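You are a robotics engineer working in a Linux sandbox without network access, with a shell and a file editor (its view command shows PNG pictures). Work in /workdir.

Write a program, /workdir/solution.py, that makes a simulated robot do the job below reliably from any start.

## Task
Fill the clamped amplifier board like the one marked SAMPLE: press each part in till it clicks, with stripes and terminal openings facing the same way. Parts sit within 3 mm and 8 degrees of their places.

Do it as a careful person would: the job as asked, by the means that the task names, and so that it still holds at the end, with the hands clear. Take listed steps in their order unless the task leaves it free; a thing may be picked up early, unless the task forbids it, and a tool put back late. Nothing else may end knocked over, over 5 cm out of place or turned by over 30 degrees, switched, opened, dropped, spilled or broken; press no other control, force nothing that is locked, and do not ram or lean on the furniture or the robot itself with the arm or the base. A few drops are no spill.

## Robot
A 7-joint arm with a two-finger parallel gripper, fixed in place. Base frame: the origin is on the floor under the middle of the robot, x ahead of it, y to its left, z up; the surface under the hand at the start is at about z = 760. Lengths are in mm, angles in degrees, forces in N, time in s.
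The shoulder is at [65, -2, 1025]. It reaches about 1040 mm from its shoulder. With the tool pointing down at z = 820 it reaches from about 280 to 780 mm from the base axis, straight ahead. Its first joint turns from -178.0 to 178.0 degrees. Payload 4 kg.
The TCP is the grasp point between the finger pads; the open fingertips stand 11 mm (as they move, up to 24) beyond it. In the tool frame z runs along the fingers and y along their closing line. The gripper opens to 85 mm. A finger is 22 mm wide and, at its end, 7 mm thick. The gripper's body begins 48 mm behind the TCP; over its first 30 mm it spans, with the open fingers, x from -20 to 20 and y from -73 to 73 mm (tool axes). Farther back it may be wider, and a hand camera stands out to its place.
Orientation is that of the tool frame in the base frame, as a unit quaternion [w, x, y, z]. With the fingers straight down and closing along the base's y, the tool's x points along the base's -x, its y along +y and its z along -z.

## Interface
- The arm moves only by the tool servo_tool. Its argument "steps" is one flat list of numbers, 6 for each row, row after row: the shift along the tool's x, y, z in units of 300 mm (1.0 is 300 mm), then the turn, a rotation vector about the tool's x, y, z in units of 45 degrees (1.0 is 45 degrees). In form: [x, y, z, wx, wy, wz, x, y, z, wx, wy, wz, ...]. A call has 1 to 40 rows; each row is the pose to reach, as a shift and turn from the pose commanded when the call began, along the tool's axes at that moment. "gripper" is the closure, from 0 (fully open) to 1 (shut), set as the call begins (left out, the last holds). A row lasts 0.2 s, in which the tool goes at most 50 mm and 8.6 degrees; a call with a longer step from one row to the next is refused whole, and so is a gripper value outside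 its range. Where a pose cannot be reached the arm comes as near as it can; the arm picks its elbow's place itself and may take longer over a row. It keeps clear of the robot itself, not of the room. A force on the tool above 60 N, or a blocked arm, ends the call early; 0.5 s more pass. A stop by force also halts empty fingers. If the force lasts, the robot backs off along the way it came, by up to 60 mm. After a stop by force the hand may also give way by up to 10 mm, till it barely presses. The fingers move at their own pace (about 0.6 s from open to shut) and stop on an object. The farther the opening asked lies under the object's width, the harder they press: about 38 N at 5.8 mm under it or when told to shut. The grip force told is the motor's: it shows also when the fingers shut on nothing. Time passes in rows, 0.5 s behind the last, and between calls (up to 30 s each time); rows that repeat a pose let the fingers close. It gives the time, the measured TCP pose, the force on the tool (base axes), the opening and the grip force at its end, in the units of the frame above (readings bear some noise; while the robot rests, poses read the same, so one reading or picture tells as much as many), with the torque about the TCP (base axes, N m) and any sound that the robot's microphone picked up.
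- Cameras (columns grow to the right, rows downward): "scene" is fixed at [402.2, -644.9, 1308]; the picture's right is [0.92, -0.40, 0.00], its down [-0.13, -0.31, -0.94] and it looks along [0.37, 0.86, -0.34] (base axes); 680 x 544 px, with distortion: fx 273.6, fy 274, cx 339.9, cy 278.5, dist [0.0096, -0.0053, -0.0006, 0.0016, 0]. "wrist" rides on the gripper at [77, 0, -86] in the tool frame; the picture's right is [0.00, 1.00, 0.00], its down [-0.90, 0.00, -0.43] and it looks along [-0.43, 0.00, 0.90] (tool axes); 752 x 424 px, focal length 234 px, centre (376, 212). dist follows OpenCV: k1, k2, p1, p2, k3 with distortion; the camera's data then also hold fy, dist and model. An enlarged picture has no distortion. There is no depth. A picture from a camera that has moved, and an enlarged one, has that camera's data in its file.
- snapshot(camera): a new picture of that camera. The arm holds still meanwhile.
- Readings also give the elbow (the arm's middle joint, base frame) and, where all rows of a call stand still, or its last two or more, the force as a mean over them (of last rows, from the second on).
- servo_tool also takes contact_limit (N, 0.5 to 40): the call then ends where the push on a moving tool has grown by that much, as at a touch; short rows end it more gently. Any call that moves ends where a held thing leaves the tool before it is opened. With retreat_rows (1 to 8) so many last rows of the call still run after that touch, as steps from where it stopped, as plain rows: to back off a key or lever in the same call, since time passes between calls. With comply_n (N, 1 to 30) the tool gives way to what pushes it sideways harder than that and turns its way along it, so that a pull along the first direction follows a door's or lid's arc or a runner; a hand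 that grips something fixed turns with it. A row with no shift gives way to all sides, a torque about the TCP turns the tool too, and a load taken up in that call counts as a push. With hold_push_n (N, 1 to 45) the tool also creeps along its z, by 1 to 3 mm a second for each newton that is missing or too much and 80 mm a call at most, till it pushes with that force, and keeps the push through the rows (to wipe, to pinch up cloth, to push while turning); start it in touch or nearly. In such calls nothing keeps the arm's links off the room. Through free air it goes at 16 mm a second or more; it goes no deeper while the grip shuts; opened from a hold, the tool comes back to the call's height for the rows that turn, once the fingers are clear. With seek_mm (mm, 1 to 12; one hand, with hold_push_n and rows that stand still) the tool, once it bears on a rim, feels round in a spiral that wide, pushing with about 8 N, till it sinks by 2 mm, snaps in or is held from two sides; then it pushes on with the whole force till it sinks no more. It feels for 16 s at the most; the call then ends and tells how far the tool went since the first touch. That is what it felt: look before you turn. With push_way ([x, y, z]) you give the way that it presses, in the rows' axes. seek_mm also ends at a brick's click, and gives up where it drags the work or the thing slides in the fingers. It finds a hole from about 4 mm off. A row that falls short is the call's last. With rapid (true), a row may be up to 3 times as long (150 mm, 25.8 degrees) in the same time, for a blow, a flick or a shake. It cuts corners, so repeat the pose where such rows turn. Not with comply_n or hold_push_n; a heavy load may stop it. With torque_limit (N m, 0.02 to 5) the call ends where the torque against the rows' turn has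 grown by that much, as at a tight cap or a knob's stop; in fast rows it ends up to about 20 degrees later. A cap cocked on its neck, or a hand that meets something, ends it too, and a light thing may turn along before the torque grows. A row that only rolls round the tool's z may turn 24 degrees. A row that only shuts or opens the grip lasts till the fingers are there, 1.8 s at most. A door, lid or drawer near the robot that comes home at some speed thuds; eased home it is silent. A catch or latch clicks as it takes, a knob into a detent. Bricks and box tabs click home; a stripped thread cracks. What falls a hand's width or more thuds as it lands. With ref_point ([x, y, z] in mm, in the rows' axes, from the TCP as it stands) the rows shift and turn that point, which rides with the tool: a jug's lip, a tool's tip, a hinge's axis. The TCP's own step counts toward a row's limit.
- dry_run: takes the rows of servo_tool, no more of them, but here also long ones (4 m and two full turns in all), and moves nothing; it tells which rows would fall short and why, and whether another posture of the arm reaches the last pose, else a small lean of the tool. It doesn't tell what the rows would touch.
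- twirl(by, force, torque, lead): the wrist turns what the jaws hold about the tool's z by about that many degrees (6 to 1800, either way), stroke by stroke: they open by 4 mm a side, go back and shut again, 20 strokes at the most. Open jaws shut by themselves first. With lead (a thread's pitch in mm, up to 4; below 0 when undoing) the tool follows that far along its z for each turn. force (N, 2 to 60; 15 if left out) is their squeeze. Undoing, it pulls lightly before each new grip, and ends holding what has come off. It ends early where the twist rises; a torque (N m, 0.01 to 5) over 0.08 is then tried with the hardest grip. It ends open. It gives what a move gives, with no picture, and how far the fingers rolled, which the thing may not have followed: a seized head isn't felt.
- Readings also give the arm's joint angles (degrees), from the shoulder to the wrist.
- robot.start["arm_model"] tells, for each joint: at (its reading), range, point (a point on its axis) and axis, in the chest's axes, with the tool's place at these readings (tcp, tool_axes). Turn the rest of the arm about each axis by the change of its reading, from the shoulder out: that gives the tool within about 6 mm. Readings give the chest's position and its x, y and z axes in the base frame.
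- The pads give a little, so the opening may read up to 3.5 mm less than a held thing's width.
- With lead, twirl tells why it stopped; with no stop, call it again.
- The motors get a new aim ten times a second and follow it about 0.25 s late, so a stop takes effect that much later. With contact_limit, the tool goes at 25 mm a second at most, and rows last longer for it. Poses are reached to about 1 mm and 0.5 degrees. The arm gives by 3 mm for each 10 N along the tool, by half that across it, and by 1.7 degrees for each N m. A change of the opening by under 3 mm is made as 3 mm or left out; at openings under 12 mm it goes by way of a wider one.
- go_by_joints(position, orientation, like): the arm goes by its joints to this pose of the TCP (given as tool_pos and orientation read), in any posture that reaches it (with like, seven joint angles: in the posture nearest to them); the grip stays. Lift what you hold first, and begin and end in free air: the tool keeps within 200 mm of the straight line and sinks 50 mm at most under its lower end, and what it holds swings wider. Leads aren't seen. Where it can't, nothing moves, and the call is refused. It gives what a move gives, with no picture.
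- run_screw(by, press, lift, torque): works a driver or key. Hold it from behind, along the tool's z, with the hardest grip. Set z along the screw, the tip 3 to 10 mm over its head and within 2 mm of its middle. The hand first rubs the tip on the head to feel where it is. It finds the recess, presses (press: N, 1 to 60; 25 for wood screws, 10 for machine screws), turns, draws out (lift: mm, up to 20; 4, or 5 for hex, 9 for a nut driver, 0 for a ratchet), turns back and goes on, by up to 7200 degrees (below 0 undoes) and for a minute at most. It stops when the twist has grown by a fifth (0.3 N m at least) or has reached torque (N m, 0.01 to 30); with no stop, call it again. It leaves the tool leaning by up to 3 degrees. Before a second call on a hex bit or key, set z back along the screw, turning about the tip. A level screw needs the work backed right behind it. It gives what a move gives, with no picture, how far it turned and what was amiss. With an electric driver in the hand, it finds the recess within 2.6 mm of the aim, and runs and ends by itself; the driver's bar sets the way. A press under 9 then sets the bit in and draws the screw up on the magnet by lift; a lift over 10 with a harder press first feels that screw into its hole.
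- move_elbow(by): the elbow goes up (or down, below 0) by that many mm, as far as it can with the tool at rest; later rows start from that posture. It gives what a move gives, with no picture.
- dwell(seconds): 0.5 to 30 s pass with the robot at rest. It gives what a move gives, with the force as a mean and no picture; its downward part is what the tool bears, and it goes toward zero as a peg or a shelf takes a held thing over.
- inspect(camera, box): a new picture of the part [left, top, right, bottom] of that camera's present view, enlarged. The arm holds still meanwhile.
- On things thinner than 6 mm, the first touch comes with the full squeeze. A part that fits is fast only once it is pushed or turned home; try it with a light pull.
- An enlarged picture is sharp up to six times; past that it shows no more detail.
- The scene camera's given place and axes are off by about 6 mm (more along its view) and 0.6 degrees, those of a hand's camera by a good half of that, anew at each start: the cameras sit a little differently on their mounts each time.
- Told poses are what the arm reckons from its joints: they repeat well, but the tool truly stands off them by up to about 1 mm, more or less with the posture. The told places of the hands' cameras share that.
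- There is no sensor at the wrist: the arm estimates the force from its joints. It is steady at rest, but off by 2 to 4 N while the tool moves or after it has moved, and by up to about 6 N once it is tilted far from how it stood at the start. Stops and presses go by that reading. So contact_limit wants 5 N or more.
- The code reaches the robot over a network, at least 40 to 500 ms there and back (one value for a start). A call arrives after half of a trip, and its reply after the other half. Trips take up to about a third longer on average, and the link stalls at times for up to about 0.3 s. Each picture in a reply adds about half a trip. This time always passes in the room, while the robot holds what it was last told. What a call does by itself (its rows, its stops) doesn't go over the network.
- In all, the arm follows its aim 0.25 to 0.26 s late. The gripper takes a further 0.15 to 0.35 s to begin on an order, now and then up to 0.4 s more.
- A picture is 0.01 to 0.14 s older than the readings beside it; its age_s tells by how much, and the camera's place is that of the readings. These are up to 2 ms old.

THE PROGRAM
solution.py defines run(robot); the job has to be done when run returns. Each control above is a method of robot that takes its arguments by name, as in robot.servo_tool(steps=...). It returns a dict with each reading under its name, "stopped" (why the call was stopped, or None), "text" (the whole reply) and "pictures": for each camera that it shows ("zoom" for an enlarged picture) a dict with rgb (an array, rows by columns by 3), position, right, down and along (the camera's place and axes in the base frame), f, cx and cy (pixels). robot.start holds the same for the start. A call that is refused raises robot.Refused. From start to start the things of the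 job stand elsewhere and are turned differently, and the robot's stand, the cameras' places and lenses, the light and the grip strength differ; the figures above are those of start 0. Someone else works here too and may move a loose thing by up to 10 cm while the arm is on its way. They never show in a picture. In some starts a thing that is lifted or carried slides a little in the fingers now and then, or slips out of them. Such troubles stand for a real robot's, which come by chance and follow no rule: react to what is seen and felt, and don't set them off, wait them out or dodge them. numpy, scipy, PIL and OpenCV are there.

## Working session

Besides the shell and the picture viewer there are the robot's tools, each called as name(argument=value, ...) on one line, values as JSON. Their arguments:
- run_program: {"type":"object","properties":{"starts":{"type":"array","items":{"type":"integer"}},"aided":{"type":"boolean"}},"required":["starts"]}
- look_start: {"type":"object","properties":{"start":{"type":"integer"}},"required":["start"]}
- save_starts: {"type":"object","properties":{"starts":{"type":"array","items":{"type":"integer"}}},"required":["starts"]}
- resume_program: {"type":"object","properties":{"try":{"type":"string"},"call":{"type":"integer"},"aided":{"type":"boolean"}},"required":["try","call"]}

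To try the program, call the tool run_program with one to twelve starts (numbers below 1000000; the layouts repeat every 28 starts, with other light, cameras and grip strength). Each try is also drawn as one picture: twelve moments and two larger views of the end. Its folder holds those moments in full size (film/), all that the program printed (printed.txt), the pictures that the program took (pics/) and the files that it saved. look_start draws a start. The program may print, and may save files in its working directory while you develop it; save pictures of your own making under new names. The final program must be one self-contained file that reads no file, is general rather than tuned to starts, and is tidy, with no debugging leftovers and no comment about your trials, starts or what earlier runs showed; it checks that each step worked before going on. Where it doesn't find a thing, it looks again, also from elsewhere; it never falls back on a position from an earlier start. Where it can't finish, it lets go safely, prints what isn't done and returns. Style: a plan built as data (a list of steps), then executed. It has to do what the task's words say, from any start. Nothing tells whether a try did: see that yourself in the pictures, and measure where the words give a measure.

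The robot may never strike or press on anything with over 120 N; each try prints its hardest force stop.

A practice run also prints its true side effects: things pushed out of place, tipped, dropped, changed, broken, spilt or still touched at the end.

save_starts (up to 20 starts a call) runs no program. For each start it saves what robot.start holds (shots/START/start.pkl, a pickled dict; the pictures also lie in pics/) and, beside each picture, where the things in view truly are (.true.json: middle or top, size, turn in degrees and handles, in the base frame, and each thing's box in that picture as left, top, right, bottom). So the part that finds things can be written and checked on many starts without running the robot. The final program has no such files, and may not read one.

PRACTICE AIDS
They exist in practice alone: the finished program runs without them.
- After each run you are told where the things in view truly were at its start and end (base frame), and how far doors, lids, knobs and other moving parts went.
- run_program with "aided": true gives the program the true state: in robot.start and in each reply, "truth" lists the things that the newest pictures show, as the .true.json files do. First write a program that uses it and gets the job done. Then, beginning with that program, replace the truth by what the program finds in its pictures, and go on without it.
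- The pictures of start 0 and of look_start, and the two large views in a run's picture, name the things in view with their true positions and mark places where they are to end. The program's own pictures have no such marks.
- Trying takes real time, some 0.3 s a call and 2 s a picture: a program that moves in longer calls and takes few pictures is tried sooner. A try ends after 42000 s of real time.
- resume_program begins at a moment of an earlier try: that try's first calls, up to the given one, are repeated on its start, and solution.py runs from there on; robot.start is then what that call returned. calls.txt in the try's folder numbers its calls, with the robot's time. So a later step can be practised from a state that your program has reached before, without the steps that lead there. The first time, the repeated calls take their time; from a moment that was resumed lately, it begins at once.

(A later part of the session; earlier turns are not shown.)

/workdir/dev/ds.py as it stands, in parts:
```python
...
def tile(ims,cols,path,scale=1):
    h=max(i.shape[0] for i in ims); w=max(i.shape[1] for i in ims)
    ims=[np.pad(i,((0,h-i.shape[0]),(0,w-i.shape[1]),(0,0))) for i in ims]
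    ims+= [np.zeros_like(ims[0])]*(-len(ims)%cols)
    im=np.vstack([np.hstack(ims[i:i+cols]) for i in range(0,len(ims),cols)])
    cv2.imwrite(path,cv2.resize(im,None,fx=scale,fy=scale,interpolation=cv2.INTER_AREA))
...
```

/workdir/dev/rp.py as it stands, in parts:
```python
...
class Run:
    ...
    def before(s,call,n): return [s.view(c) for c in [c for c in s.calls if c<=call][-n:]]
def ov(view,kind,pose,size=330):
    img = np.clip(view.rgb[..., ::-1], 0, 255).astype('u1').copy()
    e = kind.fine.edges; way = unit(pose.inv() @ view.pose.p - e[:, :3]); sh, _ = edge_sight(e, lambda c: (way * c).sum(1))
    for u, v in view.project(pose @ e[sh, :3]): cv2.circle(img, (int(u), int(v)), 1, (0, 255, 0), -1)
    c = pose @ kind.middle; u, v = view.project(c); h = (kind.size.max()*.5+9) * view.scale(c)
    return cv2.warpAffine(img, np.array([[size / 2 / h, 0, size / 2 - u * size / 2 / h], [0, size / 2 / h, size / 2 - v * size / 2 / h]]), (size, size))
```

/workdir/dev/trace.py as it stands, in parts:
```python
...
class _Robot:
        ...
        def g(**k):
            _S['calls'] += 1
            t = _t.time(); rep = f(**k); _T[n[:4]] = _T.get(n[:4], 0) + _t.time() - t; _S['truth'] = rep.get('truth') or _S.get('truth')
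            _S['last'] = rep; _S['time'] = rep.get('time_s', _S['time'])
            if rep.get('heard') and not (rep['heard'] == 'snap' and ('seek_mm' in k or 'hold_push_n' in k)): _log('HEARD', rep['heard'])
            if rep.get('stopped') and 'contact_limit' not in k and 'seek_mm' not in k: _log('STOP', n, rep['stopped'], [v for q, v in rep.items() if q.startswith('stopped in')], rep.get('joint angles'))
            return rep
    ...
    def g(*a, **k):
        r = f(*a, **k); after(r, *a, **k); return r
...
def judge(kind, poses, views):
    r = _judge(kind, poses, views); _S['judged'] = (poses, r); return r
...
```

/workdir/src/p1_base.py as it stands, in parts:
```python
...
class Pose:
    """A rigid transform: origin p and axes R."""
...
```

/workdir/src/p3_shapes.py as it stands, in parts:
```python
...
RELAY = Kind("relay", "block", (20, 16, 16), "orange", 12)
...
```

```bash
cd /workdir && cat dev/trace.py dev/rp.py dev/off.py dev/ed.py dev/log.sh dev/tr.sh dev/shots.py dev/raw.py dev/build.sh dev/load.py dev/resume.sh
```

```text
# ---- development tracing
import resource as _res, fcntl as _fc, ctypes as _ct, time as _t, pickle as _pk, traceback as _tb
np.set_printoptions(suppress=True, linewidth=200, precision=1)
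_S = dict(calls=0, pics=[], t0=_t.time(), job=None, shots=[], time=0)
_LOG = open('log.txt', 'w')
def _log(*a): print(f"[{_S['calls']} {_S['time']:.0f}s]", *a, file=_LOG, flush=True)
_T = {}
class _Stop(BaseException): pass
class _Robot:
    def __init__(s, r): s._r = r; s.start = r.start; s.Refused = r.Refused
    def __getattr__(s, n):
        f = getattr(s._r, n)
        def g(**k):
            _S['calls'] += 1
            t = _t.time(); rep = f(**k); _T[n[:4]] = _T.get(n[:4], 0) + _t.time() - t; _S['truth'] = rep.get('truth') or _S.get('truth')
            _S['last'] = rep; _S['time'] = rep.get('time_s', _S['time'])
            if rep.get('heard') and not (rep['heard'] == 'snap' and ('seek_mm' in k or 'hold_push_n' in k)): _log('HEARD', rep['heard'])
            if rep.get('stopped') and 'contact_limit' not in k and 'seek_mm' not in k: _log('STOP', n, rep['stopped'], [v for q, v in rep.items() if q.startswith('stopped in')], rep.get('joint angles'))
            return rep
        return g
def _crop(view, kind, pose, text, size=200):
    img = np.clip(view.rgb[..., ::-1], 0, 255).astype('u1').copy()
    e = kind.fine.edges; way = unit(pose.inv() @ view.pose.p - e[:, :3]); sh, _ = edge_sight(e, lambda c: (way * c).sum(1))
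    P = pose @ e[sh, :3]; P = P[~view.hidden(P)]
    for u, v in view.project(P): cv2.circle(img, (int(u), int(v)), 1, (0, 255, 0), -1)
    c = pose @ kind.middle; u, v = view.project(c); h = frame_size(kind) * .85 * view.scale(c)
    im = cv2.warpAffine(img, np.array([[size / 2 / h, 0, size / 2 - u * size / 2 / h], [0, size / 2 / h, size / 2 - v * size / 2 / h]]), (size, size))
    cv2.putText(im, f"{_S['calls']} {text}", (2, 12), 0, .42, (0, 255, 255), 1); _S['shots'].append(im)
def _wrap(owner, name, after):
    f = getattr(owner, name) if owner else globals()[name]
    def g(*a, **k):
        r = f(*a, **k); after(r, *a, **k); return r
    g.__name__ = name
    setattr(owner, name, g) if owner else globals().__setitem__(name, g)
def _pic(v, h, target, half):
    _S['view'] = v; _S['views'] = (_S.get('views', []) + [v])[-3:]
    _S['pics'].append(dict(call=_S['calls'], target=target, opening=h.arm.opening, foam=h.bench and (h.bench.foam.p, h.bench.foam.R)))
_wrap(Hand, 'picture', _pic)
def _pose(p):
    b = _S['job'].bench; q = b.foam.inv() @ p.centre
    return f"{p.kind.name} at {q} tilt {angle(p.pose.R[:, 2], Z):.0f} score {p.score:.2f}"
def _err(kind, pose, R=np.eye(3)):
    c = pose @ ((kind.height - kind.pin) / 2 * Z); T = [t for t in _S.get('truth') or [] if 'centre' in t and np.linalg.norm(np.array(t['centre']) - c) < 15]
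    if not T: return ''
    t = min(T, key=lambda t: np.linalg.norm(np.array(t['centre']) - c))
    return f" ERR {R.T @ (c - t['centre'])} yaw {wrap(heading(pose.R[:, 0]) - t['yaw'], 360 if kind.keyed else 180):.0f} tilt {t.get('tilt', 0)}"
def _study(r, job, part):
    _log('study', _pose(r) if r else f'NOT FOUND {_pose(part)}', f'moved {np.linalg.norm(r.centre - part.centre):.1f} {angle_between(r.pose, part.pose):.0f}' + _err(r.kind, r.pose) if r else '')
    p = r or part
    for v in _S['views'][-2:]: _crop(v, p.kind, p.pose, f'study {p.score if r else -1:.2f}')
_wrap(Job, 'study', _study)
_wrap(Job, '__init__', lambda r, job, robot: _S.update(job=job))
_wrap(Job, 'find_parts', lambda r, job: _log('found', len(job.parts), 'missing', [k.name for k in job.missing()], 'low', [_pose(p) for p in job.parts if p.score < .55]))
_wrap(Job, 'see_foam', lambda r, job: _log('foam', job.bench.board.inv() @ job.bench.foam.p, round(heading((job.bench.board.inv() @ job.bench.foam).R[:, 0]), 1), 'slots', len(job.slots)))
_wrap(None, 'read_board', lambda r, *a: _log('sample', ' '.join(k.name[0] + ('-' if s.R[0, 0] < 0 else '') + '%.0f' % (10 * m) for m, k, s in r)))
def _plan(r, t, *a):
    _S['centre'] = t.part.centre; g = t.grip; _log(f'PLAN {t.move.name} {t.kind.name} lean {angle(g.tool.R[:, 2], -Z):.0f} w {g.width:.1f} open {g.opening:.1f} merit {g.merit:.2f}')
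_wrap(Transfer, '__init__', _plan)
_judge = judge
def judge(kind, poses, views):
    r = _judge(kind, poses, views); _S['judged'] = (poses, r); return r
def _reach(r, t):
    poses, (ev, m) = _S['judged']; _crop(_S['view'], t.kind, poses[0], f'hover {m[0]:.2f}')
    _log(f'  hover match {m[0]:.2f} shift', t.part.centre - _S['centre'], 'J', t.arm.joints.round())
_wrap(Transfer, 'reach', _reach)
_wrap(Transfer, 'take', lambda r, t: _log('  took', t.arm.opening, 'F', _S['last']['force']))
def _inhand(r, kind, hold, view):
    _S.setdefault('hands', []).append((_S['calls'], kind.name, (hold.p, hold.R), _S.get('truth')))
    _log(f'  in hand match shift', r @ kind.middle - hold @ kind.middle, 'turn', rotvec(r.R @ hold.R.T)[1].round(), _err(kind, view.tool @ r, view.tool.R)); _crop(view, kind, view.tool @ r, 'hand')
_wrap(None, 'fit_in_hand', _inhand)
_wrap(None, 'foam_came_along', lambda r, *a: _log('  foam came along', r, 'tilt %.0f' % angle(_S['job'].arm.aim.R[:, 2], -Z), _S['job'].arm.opening))
_wrap(Arm, 'lower', lambda r, a, *b, **k: _log(f'  lower left {r:.1f}', 'touch' if _S['last']['stopped'] else '', 'Fz', _S['last']['force'][2], _S['last'].get('heard') or ''))
_wrap(Arm, 'seek', lambda r, a, f, **k: _log('  seek', _S['last'].get('the tool went since the first touch'), _S['last'].get('heard'), (_S['last']['stopped'] or '')[15:70], 'Fz', _S['last']['force'][2]))
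_wrap(Transfer, 'insert', lambda r, t: _log('  INSERTED', t.kind.name, t.arm.clicks, 'off', t.hand.bench.board.R.T @ (t.arm.pose.p - t.tool.p)))
_wrap(Arm, 'push', lambda r, a, f: _log('  push', _S['last'].get('heard'), _S['last']['force'], a.clicks))
_settle = Arm.settle
def _st(a): _S.setdefault('settle', []).append(np.r_[a.samples, a.pose.p - a.aim.p]); _settle(a)
Arm.settle = _st
def _cap():
    if len(_S['troubles']) >= CAP: raise _Stop
_pp = lambda p: (p.p, p.R)
def _dump(job):
    pt = lambda p: (p.kind.name, _pp(p.pose), p.score, p.origin); h = job.hand
    if _S.get('cl') is not job.clutter: _S['cl'] = job.clutter; _S['cln'] = f"clutter{_S['calls']}.npz"; np.savez_compressed(_S['cln'], job.clutter.heights)
    _S.setdefault('states', {})[_S['calls']] = dict(parts=[pt(p) for p in job.parts], fitted={k.name: pt(p) for k, p in job.fitted.items()}, silent=[p.name for p in job.silent],
        seats={k.name: (v[0].name, _pp(v[1])) for k, v in job.seats.items()}, slots=job.slots, model=_pp(job.model), foam=_pp(job.bench.foam), clutter=_S['cln'], bias=job.arm.bias, shunned=[_pp(p) for p in job.shunned])
_fill, _planner = Job.fill, Job.planner
def _f(job, place): _dump(job); _log('==', place.name); _fill(job, place)
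def _p(job, part): _dump(job); return _planner(job, part)
Job.fill, Job.planner = _f, _p
CAP = 8
_Trouble_init = Trouble.__init__
def _ti(s, *a): _Trouble_init(s, *a); _S['troubles'] = _S.get('troubles', []) + [f"{_S['calls']}:{a[0]}"]; _log('TROUBLE', *a, 'J', _S['job'].arm.joints.round()); _cap()
Trouble.__init__ = _ti
_run = run
def run(robot):
    try: _run(_Robot(robot))
    except _Stop: pass
    except Exception: print(_tb.format_exc()[-900:])
    job = _S['job']; L = _S['shots']
    for k in range(0, len(L), 35):
        G = L[k:k + 35]; G += [0 * G[0]] * (-len(G) % 7)
        cv2.imwrite(f'shots{k // 35}.jpg', np.vstack([np.hstack(G[i:i + 7]) for i in range(0, len(G), 7)]))
    pk = lambda p: (p.p, p.R)
    if job.bench: _pk.dump(dict(pics=_S['pics'], states=_S.get('states'), hands=_S.get('hands'), settle=_S.get('settle'), fix=pk(job.hand.correction), balance=job.hand.balance, board=pk(job.bench.board), edge=job.bench.edge), open('state.pkl', 'wb'))
    print('END fitted', len(job.fitted), 'real s', round(_t.time() - _S['t0']), {k: round(v) for k, v in _T.items()}, 'troubles', len(_S.get('troubles', [])), 'MB', _res.getrusage(0).ru_maxrss // 1024, 'cpu', round(_t.process_time()))
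_LOCK = open('/tmp/heavy.lock', 'w')
_wrap(Hand, 'survey', lambda r, *a: _fc.flock(_LOCK, _fc.LOCK_EX))
_search = Job.search
def _se(job, wide):
    try: _search(job, wide)
    finally: _ct.CDLL('libc.so.6').malloc_trim(0); _fc.flock(_LOCK, _fc.LOCK_UN)
Job.search = _se
exec(open('/workdir/dev/ds.py').read())
for f in sorted(glob.glob('/workdir/src/p[6-8]*.py')): exec(compile(open(f).read(),f,'exec'))
class Run:
    def __init__(s,n,start=None):
        s.dir=sorted(glob.glob(f'/workdir/runs/{n:03d}_start{start if start is not None else "*"}'))[0]; s.start=int(s.dir.split('start')[-1])
        s.S=pickle.load(open(s.dir+'/state.pkl','rb')); s.files=sorted(glob.glob(s.dir+'/pics/*_zoom.png'),key=lambda f:int(os.path.basename(f).split('_')[0]))
        s.calls=[p['call'] for p in s.S['pics']]; s.board=Pose(*s.S['board']); s.files=s.files[-len(s.calls):]
        s.kin=Kinematics(pickle.load(open(f'/workdir/shots/{s.start%28}/start.pkl','rb')))
    def bench(s,call): return Bench(s.board,Pose(*s.S['pics'][s.calls.index(call)]['foam']),s.S['edge'])
    def view(s,call):
        i=s.calls.index(call); e=s.S['pics'][i]; pic=json.load(open(s.files[i][:-3]+'json')); pic['rgb']=cv2.imread(s.files[i])[...,::-1].copy()
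        v=View(pic,Pose(*s.S['fix']),s.S['balance']); b=s.bench(call); v.target=e['target']
        return v.furnish(b.blocks+b.pots+hand_boxes(v.tool,e['opening']),e['target'])
    def before(s,call,n): return [s.view(c) for c in [c for c in s.calls if c<=call][-n:]]
def ov(view,kind,pose,size=330):
    img = np.clip(view.rgb[..., ::-1], 0, 255).astype('u1').copy()
    e = kind.fine.edges; way = unit(pose.inv() @ view.pose.p - e[:, :3]); sh, _ = edge_sight(e, lambda c: (way * c).sum(1))
    for u, v in view.project(pose @ e[sh, :3]): cv2.circle(img, (int(u), int(v)), 1, (0, 255, 0), -1)
    c = pose @ kind.middle; u, v = view.project(c); h = (kind.size.max()*.5+9) * view.scale(c)
    return cv2.warpAffine(img, np.array([[size / 2 / h, 0, size / 2 - u * size / 2 / h], [0, size / 2 / h, size / 2 - v * size / 2 / h]]), (size, size))
# offline job from a dumped state
import pickle, glob, os, sys, time
for f in sorted(glob.glob('/workdir/src/p*.py')): exec(compile(open(f).read(), f, 'exec'))
exec(open('/workdir/dev/load.py').read())
np.set_printoptions(suppress=True, linewidth=200, precision=1)
class FakeRobot:
    class Refused(Exception): pass
    def __init__(s, start): s.start = pickle.load(open(f'/workdir/shots/{start % 28}/start.pkl', 'rb'))
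def offjob(n, start, call=None):
    job = Job(FakeRobot(start))
    if call is None: call = min(pickle.load(open(glob.glob(f'/workdir/runs/{n:03d}_start{start}')[0] + '/state.pkl', 'rb'))['states'])
    load_state(job, n, start, call); return job
def desc(job, p): return f"{p.kind.name} {(job.bench.foam.inv() @ p.centre).round()} tilt {angle(p.pose.R[:, 2], Z):.0f}"
def dry(job, verbose=True):
    fails = []
    for rnd in range(3):
        fails = []
        for place in job.order():
            kind, seat = job.seats[place]; line = ''
            cands = [p for p in job.parts if p.kind is kind]
            if not cands: fails.append(f'{kind.name} missing'); continue
            line = desc(job, min(cands, key=job.awkwardness)) + ':'; t0 = time.time()
            try:
                for _ in range(7):
                    part = min((p for p in job.parts if p.kind is kind), key=job.awkwardness); job.setbacks.append(part.centre)
                    move, grip, target = job.planner(part).plan(part, seat); job.setbacks.pop()
                    line += f' {move.name}{"*" * job.bench.may_hold(part)}({angle(grip.tool.R[:, 2], -Z):.0f},{grip.merit:.2f})'
                    moved = Part(kind, target, origin=move.name)
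                    if move.name == 'insert': job.fitted[place] = moved; job.replace(part, None); job.planner(moved).pressing(moved); break
                    job.replace(part, moved)
                else: raise Trouble('loop')
            except Trouble as e: line += f' FAIL {e}'; fails.append(line)
            if verbose: print(rnd, place.name, line, f'{time.time() - t0:.0f}s', flush=True)
        if not fails: break
    return fails
def sub(f,a,b,n=1):
    f='/workdir/'+f; s=open(f).read(); assert s.count(a)>=1,(f,a); open(f,'w').write(s.replace(a,b) if n==0 else s.replace(a,b,n))
def cut(f,a,b,new):
    f='/workdir/'+f; s=open(f).read(); i=s.index(a); j=s.index(b,i) if b else len(s); open(f,'w').write(s[:i]+new+s[j:])
#!/bin/bash
# log.sh RUN from to : condensed log
awk -v a=$2 -v b=$3 '{c=substr($1,2)+0; if(c>=a&&c<=b)print}' /workdir/runs/$1*/log.txt | grep -v -e ' foam \[' -e ' took' -e STOP -e 'hover match [01]\.[5-9]' -e 'hover match 1' -e 'lower left -\?0\.[0-9]  ' | sed -e 's/ [0-9]*s\]/]/' -e 's/  */ /g' -e 's/\[ /[/g' -e 's/capacitor/cap/' -e 's/terminal block/term/' -e 's/the arm was stopped on its way: //' -e 's/ score / s/' -e 's/ match//' -e 's/ Fz.*//' -e 's/2: it sank.*/sank/' -e '/hover/s/ J .*//' -e 's/lower left/L/' -e 's/ open [0-9.]*//' -e 's/ERR/E/' -e 's/ yaw / y/' -e 's/ tilt / t/g' -e 's/in hand shift/ih/' -e 's/ moved / m/' -e 's/study //' -e 's/ merit / m/' -e 's/INSERTED/INS/' | cut -c1-125
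#!/bin/bash
# tr.sh RUN [before] : log lines leading up to each trouble
/workdir/dev/log.sh $1 0 99999 | grep -B${2:-4} -e TROUBLE -e HEARD | sed -e 's/ J \[.*//' -e 's/; the commanded pose.*//' | cut -c1-110
# usage: shots.py RUN regex lo hi  -> /tmp/g.jpg with crops whose log line matches
import sys,re,glob,cv2,numpy as np
d=sorted(glob.glob(f'/workdir/runs/{sys.argv[1]}*'))[0]; pat=sys.argv[2]; lo,hi=int(sys.argv[3]),int(sys.argv[4]); i=0; L=[]; C={}
for line in open(d+'/log.txt'):
    n=2 if '] study' in line else 1 if 'hover match' in line or 'in hand match' in line else 0
    c=int(line[1:].split()[0]) if line[0]=='[' else -1
    for k in range(i,i+n):
        if lo<=c<=hi and re.search(pat,line):
            im=C.setdefault(k//35,cv2.imread(f'{d}/shots{k//35}.jpg')); r,q=divmod(k%35,7); L.append(im[200*r:200*r+200,200*q:200*q+200])
    i+=n
L=L[:35]; L+=[0*L[0]]*(-len(L)%7); cv2.imwrite('/tmp/g.jpg',np.vstack([np.hstack(L[i:i+7]) for i in range(0,len(L),7)]))
# usage: raw.py RUNDIR call call ... -> /tmp/g.jpg of the raw pictures at these inspect calls
import sys,glob,os,cv2,numpy as np
d=sorted(glob.glob(f'/workdir/runs/{sys.argv[1]}*'))[0]
calls=[int(l.split()[0]) for l in open(d+'/calls.txt') if l.strip().endswith('inspect')]
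fs=sorted(glob.glob(d+'/pics/*_zoom.png'),key=lambda f:int(os.path.basename(f).split('_')[0]))
L=[]
for c in map(int,sys.argv[2:]):
    c=max(k for k in calls if k<=c); im=cv2.resize(cv2.imread(fs[calls.index(c)]),(466,263),interpolation=cv2.INTER_AREA); cv2.putText(im,str(c),(3,14),0,.5,(0,255,255),1); L.append(im)
L+=[0*L[0]]*(-len(L)%3); cv2.imwrite('/tmp/g.jpg',np.vstack([np.hstack(L[i:i+3]) for i in range(0,len(L),3)]))
#!/bin/bash
cd /workdir; cat $(ls src/p*.py | LC_ALL=C sort) "$@" > solution.py; python -c "import ast;ast.parse(open('solution.py').read())"
import glob as _glob, pickle as _pk
def load_state(job, n, start, call):
    d = _glob.glob(f'/workdir/runs/{n:03d}_start{start}')[0]; S = _pk.load(open(d + '/state.pkl', 'rb')); s = S['states'][call]
    K = {k.name: k for k in KINDS}; P = {p.name: p for p in PLACES}; h = job.hand
    h.correction, h.balance = Pose(*S['fix']), S['balance']; board = Pose(*S['board']); h.table = board.p[2] - BOARD_LEVEL
    h.bench = Bench(board, Pose(*s['foam']), S['edge']); pt = lambda t: Part(K[t[0]], Pose(*t[1]), t[2], t[3])
    job.parts = [pt(t) for t in s['parts']]; job.fitted = {P[k]: pt(t) for k, t in s['fitted'].items()}; job.silent = {P[k] for k in s['silent']}
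    job.seats = {P[k]: (K[v[0]], Pose(*v[1])) for k, v in s['seats'].items()}; job.slots = s['slots']; job.model = Pose(*s['model'])
    job.clutter = Relief(board, np.load(d + '/' + s['clutter'])['arr_0']); job.arm.bias = s['bias']; job.replace(None, None); job.shunned[:] = [Pose(*p) for p in s.get('shunned', [])]
#!/bin/bash
# resume.sh RUN START CALL [CAP] [extra python] : builds a solution that continues from a dumped fill state
cd /workdir; cat > /tmp/tail.py <<EOT

CAP = ${4:-6}; _S['calls'] = $3
def _load(job): load_state(job, int('$1'), $2, $3); job.shunned.clear()
Job.measure_bench = _load; Job.read_sample = lambda job: None
_fp = Job.find_parts
def _fp1(job): Job.find_parts = _fp
Job.find_parts = _fp1
_run2 = run
def run(robot):
    st = dict(_pk.load(open('/workdir/shots/$(($2 % 28))/start.pkl', 'rb'))); st.update(robot.start); robot.start = st; _run2(robot)
$5
EOT
dev/build.sh dev/trace.py dev/load.py /tmp/tail.py
```

```bash
cd /workdir && for s in 0 17 22 6; do echo "== $s"; dev/log.sh 025_start$s 0 99999 | grep -i -e relay | cut -c1-120; done; cat dev/ds.py; ls runs
```

```text
== 0
[468] relay at [143.9 97.1 -7.2] t90 s0.88 m0.3 1 E [0.7 1.6 -1.6] y0 t90
[468] PLAN lay relay lean 30 w 24.8 m-0.28
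[484] relay at [9.8 -4.1 8. ] t90 s0.90 m2.2 27 E [2. 0.5 0.6] y0 t90
[484] PLAN lay relay lean 0 w 20.0 m0.92
[500] relay at [13.1 -5.1 8. ] t90 s0.67 m1.6 0 E [0.4 2.1 0.7] y1 t90
[500] PLAN stand relay lean 64 w 20.0 m0.35
[516] relay at [74.3 61.5 6.8] t2 s0.97 m2.0 2 E [0.5 1.1 -1.5] y-1 t0
[516] PLAN insert relay lean 2 w 16.0 m0.83
[526] INS relay 7 off [-0.5 -0.5 -0.1]
[924] relay at [132.4 -2.1 -6. ] t90 s0.92 m0.7 1 E [1.5 -0.1 -0.3] y0 t90
[924] PLAN lay relay lean 0 w 20.0 m0.59
[939] relay at [-14.8 -4.1 6.3] t2 s0.92 m3.3 88 E [-1.1 2.6 -4. ] y-0 t90
[939] PLAN insert relay lean 2 w 16.0 m0.36
[943] TROUBLE the relay is not between the fingers J [6. 50. -23. 82. 25. 51. 19.]
[950] relay at [-17.5 -4.7 6.5] t2 s0.91 m2.8 180 E [-1.5 2. -3.9] y-0 t90
[956] relay at [-13.1 -5. 6.1] t3 s0.89 m4.4 180 E [-1.3 2.1 -4.2] y-0 t90
[956] PLAN insert relay lean 3 w 16.0 m0.34
[960] TROUBLE the relay is not between the fingers J [32. 48. 21. 85. -17. 48. -130.]
[968] relay at [-15.7 -6.7 6.2] t1 s0.92 m2.9 2 E [-1.4 1.8 -4.1] y1 t90
[1181] relay at [-11.8 -4.8 5.7] t1 s0.96 m4.4 179 E [-1.8 2.4 -4.6] y0 t90
[1181] PLAN stand relay lean 15 w 20.0 m0.64
[1204] relay at [75.5 60.9 6.1] t1 s0.96 m2.0 1 E [2.2 2.3 -4.2] y-0 t90
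[1204] PLAN insert relay lean 1 w 16.0 m0.81
[1209] TROUBLE the relay is not between the fingers J [4. 65. -30. 49. 29. 72. 107.]
[1217] relay at [75.1 62.6 8. ] t90 s0.87 m2.5 89 E [-0. 0.7 0.6] y-0 t90
[1223] relay at [75.3 64.4 6.6] t90 s0.83 m2.3 1 E [0.2 0.3 -0.8] y-0 t90
[1223] PLAN lay relay lean 0 w 20.0 m0.87
[1239] relay at [11.5 1.1 5.9] t2 s0.90 m2.4 89 E [-0.7 -1.4 -4.4] y-0 t90
[1239] PLAN insert relay lean 1 w 16.0 m0.79
[1244] TROUBLE the relay is not between the fingers J [21. 50. 11. 78. -12. 52. -33.]
== 17
[573] relay at [-176.7 101.4 -6.1] t90 s0.86 m0.3 0 E [0.4 -0.4 -0.1] y1 t90
[573] PLAN lay relay lean 0 w 20.0 m0.50
[588] relay at [-13.9 -0.6 7.9] t90 s0.88 m1.9 1 E [1.2 -0.9 1. ] y-0 t90
[588] PLAN stand relay lean 64 w 20.0 m0.35
[607] relay at [75.5 61.5 7.9] t0 s1.00 m0.7 1 E [0.1 -0.9 -0.1] y-1 t0
[607] PLAN insert relay lean 0 w 16.0 m0.81
[618] INS relay 11 off [-0.9 -0.1 1.5]
[626] relay at [-137. -72.8 -6.1] t90 s0.87 m0.3 1 E [0.1 -0.5 0. ] y0 t90
[626] PLAN lay relay lean 0 w 22.0 m0.19
[642] relay at [-16.2 0.6 6.6] t2 s0.93 m4.5 180 E [-2.1 0.5 -3.3] y-0 t90
[642] PLAN insert relay lean 2 w 16.0 m0.37
[647] TROUBLE the relay is not between the fingers J [36. 50. 31. 84. -28. 53. -121.]
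[654] relay at [-18.9 0.1 6.2] t2 s0.91 m2.9 0 E [-1.4 1.1 -3.7] y-0 t90
[660] relay at [-18.7 -0.1 6.9] t2 s0.91 m0.8 180 E [-1.2 0.9 -3. ] y-0 t90
[660] PLAN insert relay lean 2 w 16.0 m0.38
[665] TROUBLE the relay is not between the fingers J [8. 49. -20. 82. 22. 51. 21.]
[672] relay at [-20.4 -0. 6.4] t2 s0.87 m1.6 0 E [-1.3 1.1 -3.5] y-0 t90
== 22
[681] relay at [203.2 -83.1 -6.1] t90 s0.91 m0.4 1 E [-0.6 1.2 0.6] y0 t90
[681] PLAN lay relay lean 0 w 20.0 m0.69
[697] relay at [-24. -0. 8.] t90 s0.82 m0.0 0 E [0.7 1.8 1.7] y0 t90
[697] PLAN stand relay lean 64 w 20.0 m0.15
[713] relay at [74.6 61.9 6.8] t2 s0.96 m1.9 2 E [-0.2 0.5 -0.5] y-1 t0
[713] PLAN insert relay lean 2 w 16.0 m0.83
[723] INS relay 7 off [-0.2 -0.6 0.3]
[731] relay at [-133.5 -102.2 -6.1] t90 s0.86 m0.4 0 E [-0.3 0.6 0.6] y0 t90
[731] PLAN lay relay lean 0 w 20.0 m0.84
[747] NOT FOUND relay at [-133.8 -102.2 -6.1] t90 s1.00 
[783] relay at [-148. -74.9 -3.5] t94 s0.83 m0.7 2 E [0.8 0.8 0.4] y0 t93
[783] PLAN lay relay lean 16 w 20.0 m0.52
[798] relay at [-22.7 0.4 6.6] t2 s0.83 m1.9 88 E [-1.1 -1.7 -2.7] y1 t90
[798] PLAN insert relay lean 2 w 16.0 m0.80
[802] TROUBLE the relay is not between the fingers J [37. 55. 34. 74. -34. 60. -18.]
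[809] relay at [-21.3 -1.7 6.4] t1 s0.94 m2.2 180 E [-0.6 -1.2 -2.9] y-0 t90
== 6
[87] relay at [-64.5 -132.1 -6. ] t90 s0.88 m0.4 180 E [-1. -0.5 -0.3] y-0 t90
[87] PLAN lay relay lean 0 w 20.0 m0.92
[104] relay at [23.7 9.3 6.7] t91 s0.71 m1.8 180 E [-0.6 -1.3 -0.5] y-0 t90
[104] PLAN stand relay lean 64 w 20.0 m0.01
[120] relay at [74.6 62.5 6.8] t2 s0.99 m1.3 2 E [-0.8 -0.9 -1.4] y1 t0
[120] PLAN insert relay lean 1 w 16.0 m0.82
[130] INS relay 1 off [-0.1 -0.1 -0.1]
[1042] relay at [-7.1 -45. 8. ] t0 s0.96 m1.6 1 E [0.1 -0.5 -1.2] y-0 t0
[1042] PLAN stand relay lean 30 w 20.0 m0.58
[1051] TROUBLE the relay is stuck in the foam J [70. 52. 41. 95. -1. 40. -86.]
[1059] relay at [-6. -45.4 11.5] t9 s0.96 m3.7 179 E [-0.8 -0.8 -0.6] y-1 t9
[1065] relay at [-6.5 -41.7 10.4] t9 s1.00 m3.8 178 E [-0.8 -0.8 -1.8] y-0 t9
[1065] PLAN stand relay lean 1 w 16.0 m-0.07
[1088] relay at [75.3 61.1 7.9] t0 s1.00 m0.7 0 E [-0.9 -0.9 -0.3] y0 t0
[1088] PLAN insert relay lean 0 w 16.0 m0.81
[1099] INS relay 16 off [-1.1 -0.3 1.2]
exec(open('/workdir/dev/ld.py').read())
import os
def load(s):
    f=sorted(glob.glob(f'/workdir/runs/*_start{s}/out.pkl'))
    f=[x for x in f if int(x.split('/')[-2][:3])>=15][-1]
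    D=pickle.load(open(f,'rb'))
    D['fix']=Pose(*D['fix']); D['board']=Pose(*D['board']); D['foam']=Pose(*D['foam']); D['model']=Pose(*D['model'])
    D['bench']=Bench(D['board'],D['foam'],D['edge'])
    return D
def mkview(D,e,blocks=(),furn=True):
    told=Pose(*e['tool'])@MOUNT
    pic=dict(rgb=e['rgb'],position=told.p,right=told.R[:,0],down=told.R[:,1],along=told.R[:,2],f=e['f'],cx=e['centre'][0],cy=e['centre'][1])
    v=View(pic,D['fix'],D['balance']); b=D['bench']
    if e['target'] is None: return v
    return v.furnish([*b.blocks,*b.pots,*blocks,*hand_boxes(v.tool,85.)],e['target'])
def views(D,stage,**k): return [mkview(D,e,**k) for e in D['log'] if e['stage']==stage]
def tile(ims,cols,path,scale=1):
    h=max(i.shape[0] for i in ims); w=max(i.shape[1] for i in ims)
    ims=[np.pad(i,((0,h-i.shape[0]),(0,w-i.shape[1]),(0,0))) for i in ims]
    ims+= [np.zeros_like(ims[0])]*(-len(ims)%cols)
    im=np.vstack([np.hstack(ims[i:i+cols]) for i in range(0,len(ims),cols)])
    cv2.imwrite(path,cv2.resize(im,None,fx=scale,fy=scale,interpolation=cv2.INTER_AREA))
def bgr(v): return np.clip(v.rgb[...,::-1],0,255).astype('u1').copy()
003_start4
004_start0
005_start0
006_start2
007_start0
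007_start5
008_start0
008_start1
008_start2
008_start3
008_start4
008_start5
009_start0
010_start5
011_start5
012_start5
013_start5
014_start5
015_start20
015_start6
016_start6
017_start6
018_start6
019_start6
020_start6
021_start6
022_start6
023_start3
024_start0
024_start3
025_start0
025_start17
025_start22
025_start6
```

```bash
cd /workdir && cat > /tmp/a.py <<'E'
exec(open('/workdir/dev/rp.py').read())
L=[]
for st,call in ((0,939),(0,1239),(0,1204),(17,642),(22,798),(0,516)):
    r=Run(25,st); vs=r.before(call,3)
    k=min(c for c in r.S['states'] if c>=call); 
    ps=[Pose(*p[1]) for p in r.S['states'][k]['parts'] if p[0]=='relay']
    t=vs[-1].target; pose=min(ps,key=lambda p:np.linalg.norm(p.p-t))
    vs=[v for v in vs if np.linalg.norm(v.target-t)<1]
    row=[ov(v,RELAY,pose,260) for v in vs]; row+=[0*row[0]]*(3-len(row)); L+=row
    ev,m=judge(RELAY,[pose@tw for tw in RELAY.twins],vs)
    print(st,call,len(vs),ev.round(1),m.round(2),[(pose@tw).R[2,2].round(1) for tw in RELAY.twins])
tile(L,6,'/tmp/g.jpg')
E
timeout 300 python /tmp/a.py
```

```text
0 939 2 [130.1 130.1  97.6  97.6 158.1 158.1 120.4 120.4] [0.98 0.98 0.64 0.64 0.9  0.9  0.86 0.86] [np.float64(1.0), np.float64(1.0), np.float64(-1.0), np.float64(-1.0), np.float64(-0.0), np.float64(-0.0), np.float64(0.0), np.float64(0.0)]
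0 1239 2 [122.5 122.5  90.6  90.6 114.1 114.1 143.3 143.3] [0.94 0.94 0.61 0.61 0.82 0.82 0.84 0.84] [np.float64(1.0), np.float64(1.0), np.float64(-1.0), np.float64(-1.0), np.float64(0.0), np.float64(0.0), np.float64(-0.0), np.float64(-0.0)]
0 1204 2 [127.  127.   94.8  94.8 118.  118.  143.3 143.3] [0.97 0.97 0.63 0.63 0.85 0.85 0.85 0.85] [np.float64(1.0), np.float64(1.0), np.float64(-1.0), np.float64(-1.0), np.float64(0.0), np.float64(0.0), np.float64(-0.0), np.float64(-0.0)]
17 642 2 [131.4 131.4  98.6  98.6 121.9 121.9 153.8 153.8] [0.99 0.99 0.64 0.64 0.86 0.86 0.89 0.89] [np.float64(1.0), np.float64(1.0), np.float64(-1.0), np.float64(-1.0), np.float64(0.0), np.float64(0.0), np.float64(-0.0), np.float64(-0.0)]
22 798 2 [113.4 113.4  80.4  80.4 128.3 128.3 105.  105. ] [0.88 0.88 0.57 0.57 0.77 0.77 0.77 0.77] [np.float64(1.0), np.float64(1.0), np.float64(-1.0), np.float64(-1.0), np.float64(-0.0), np.float64(-0.0), np.float64(0.0), np.float64(0.0)]
0 516 2 [133.1 133.1 108.3 108.3 125.8 125.8 103.1 103.1] [1.02 1.02 0.7  0.7  0.89 0.89 0.67 0.67] [np.float64(1.0), np.float64(1.0), np.float64(-1.0), np.float64(-1.0), np.float64(0.0), np.float64(0.0), np.float64(-0.0), np.float64(-0.0)]
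```

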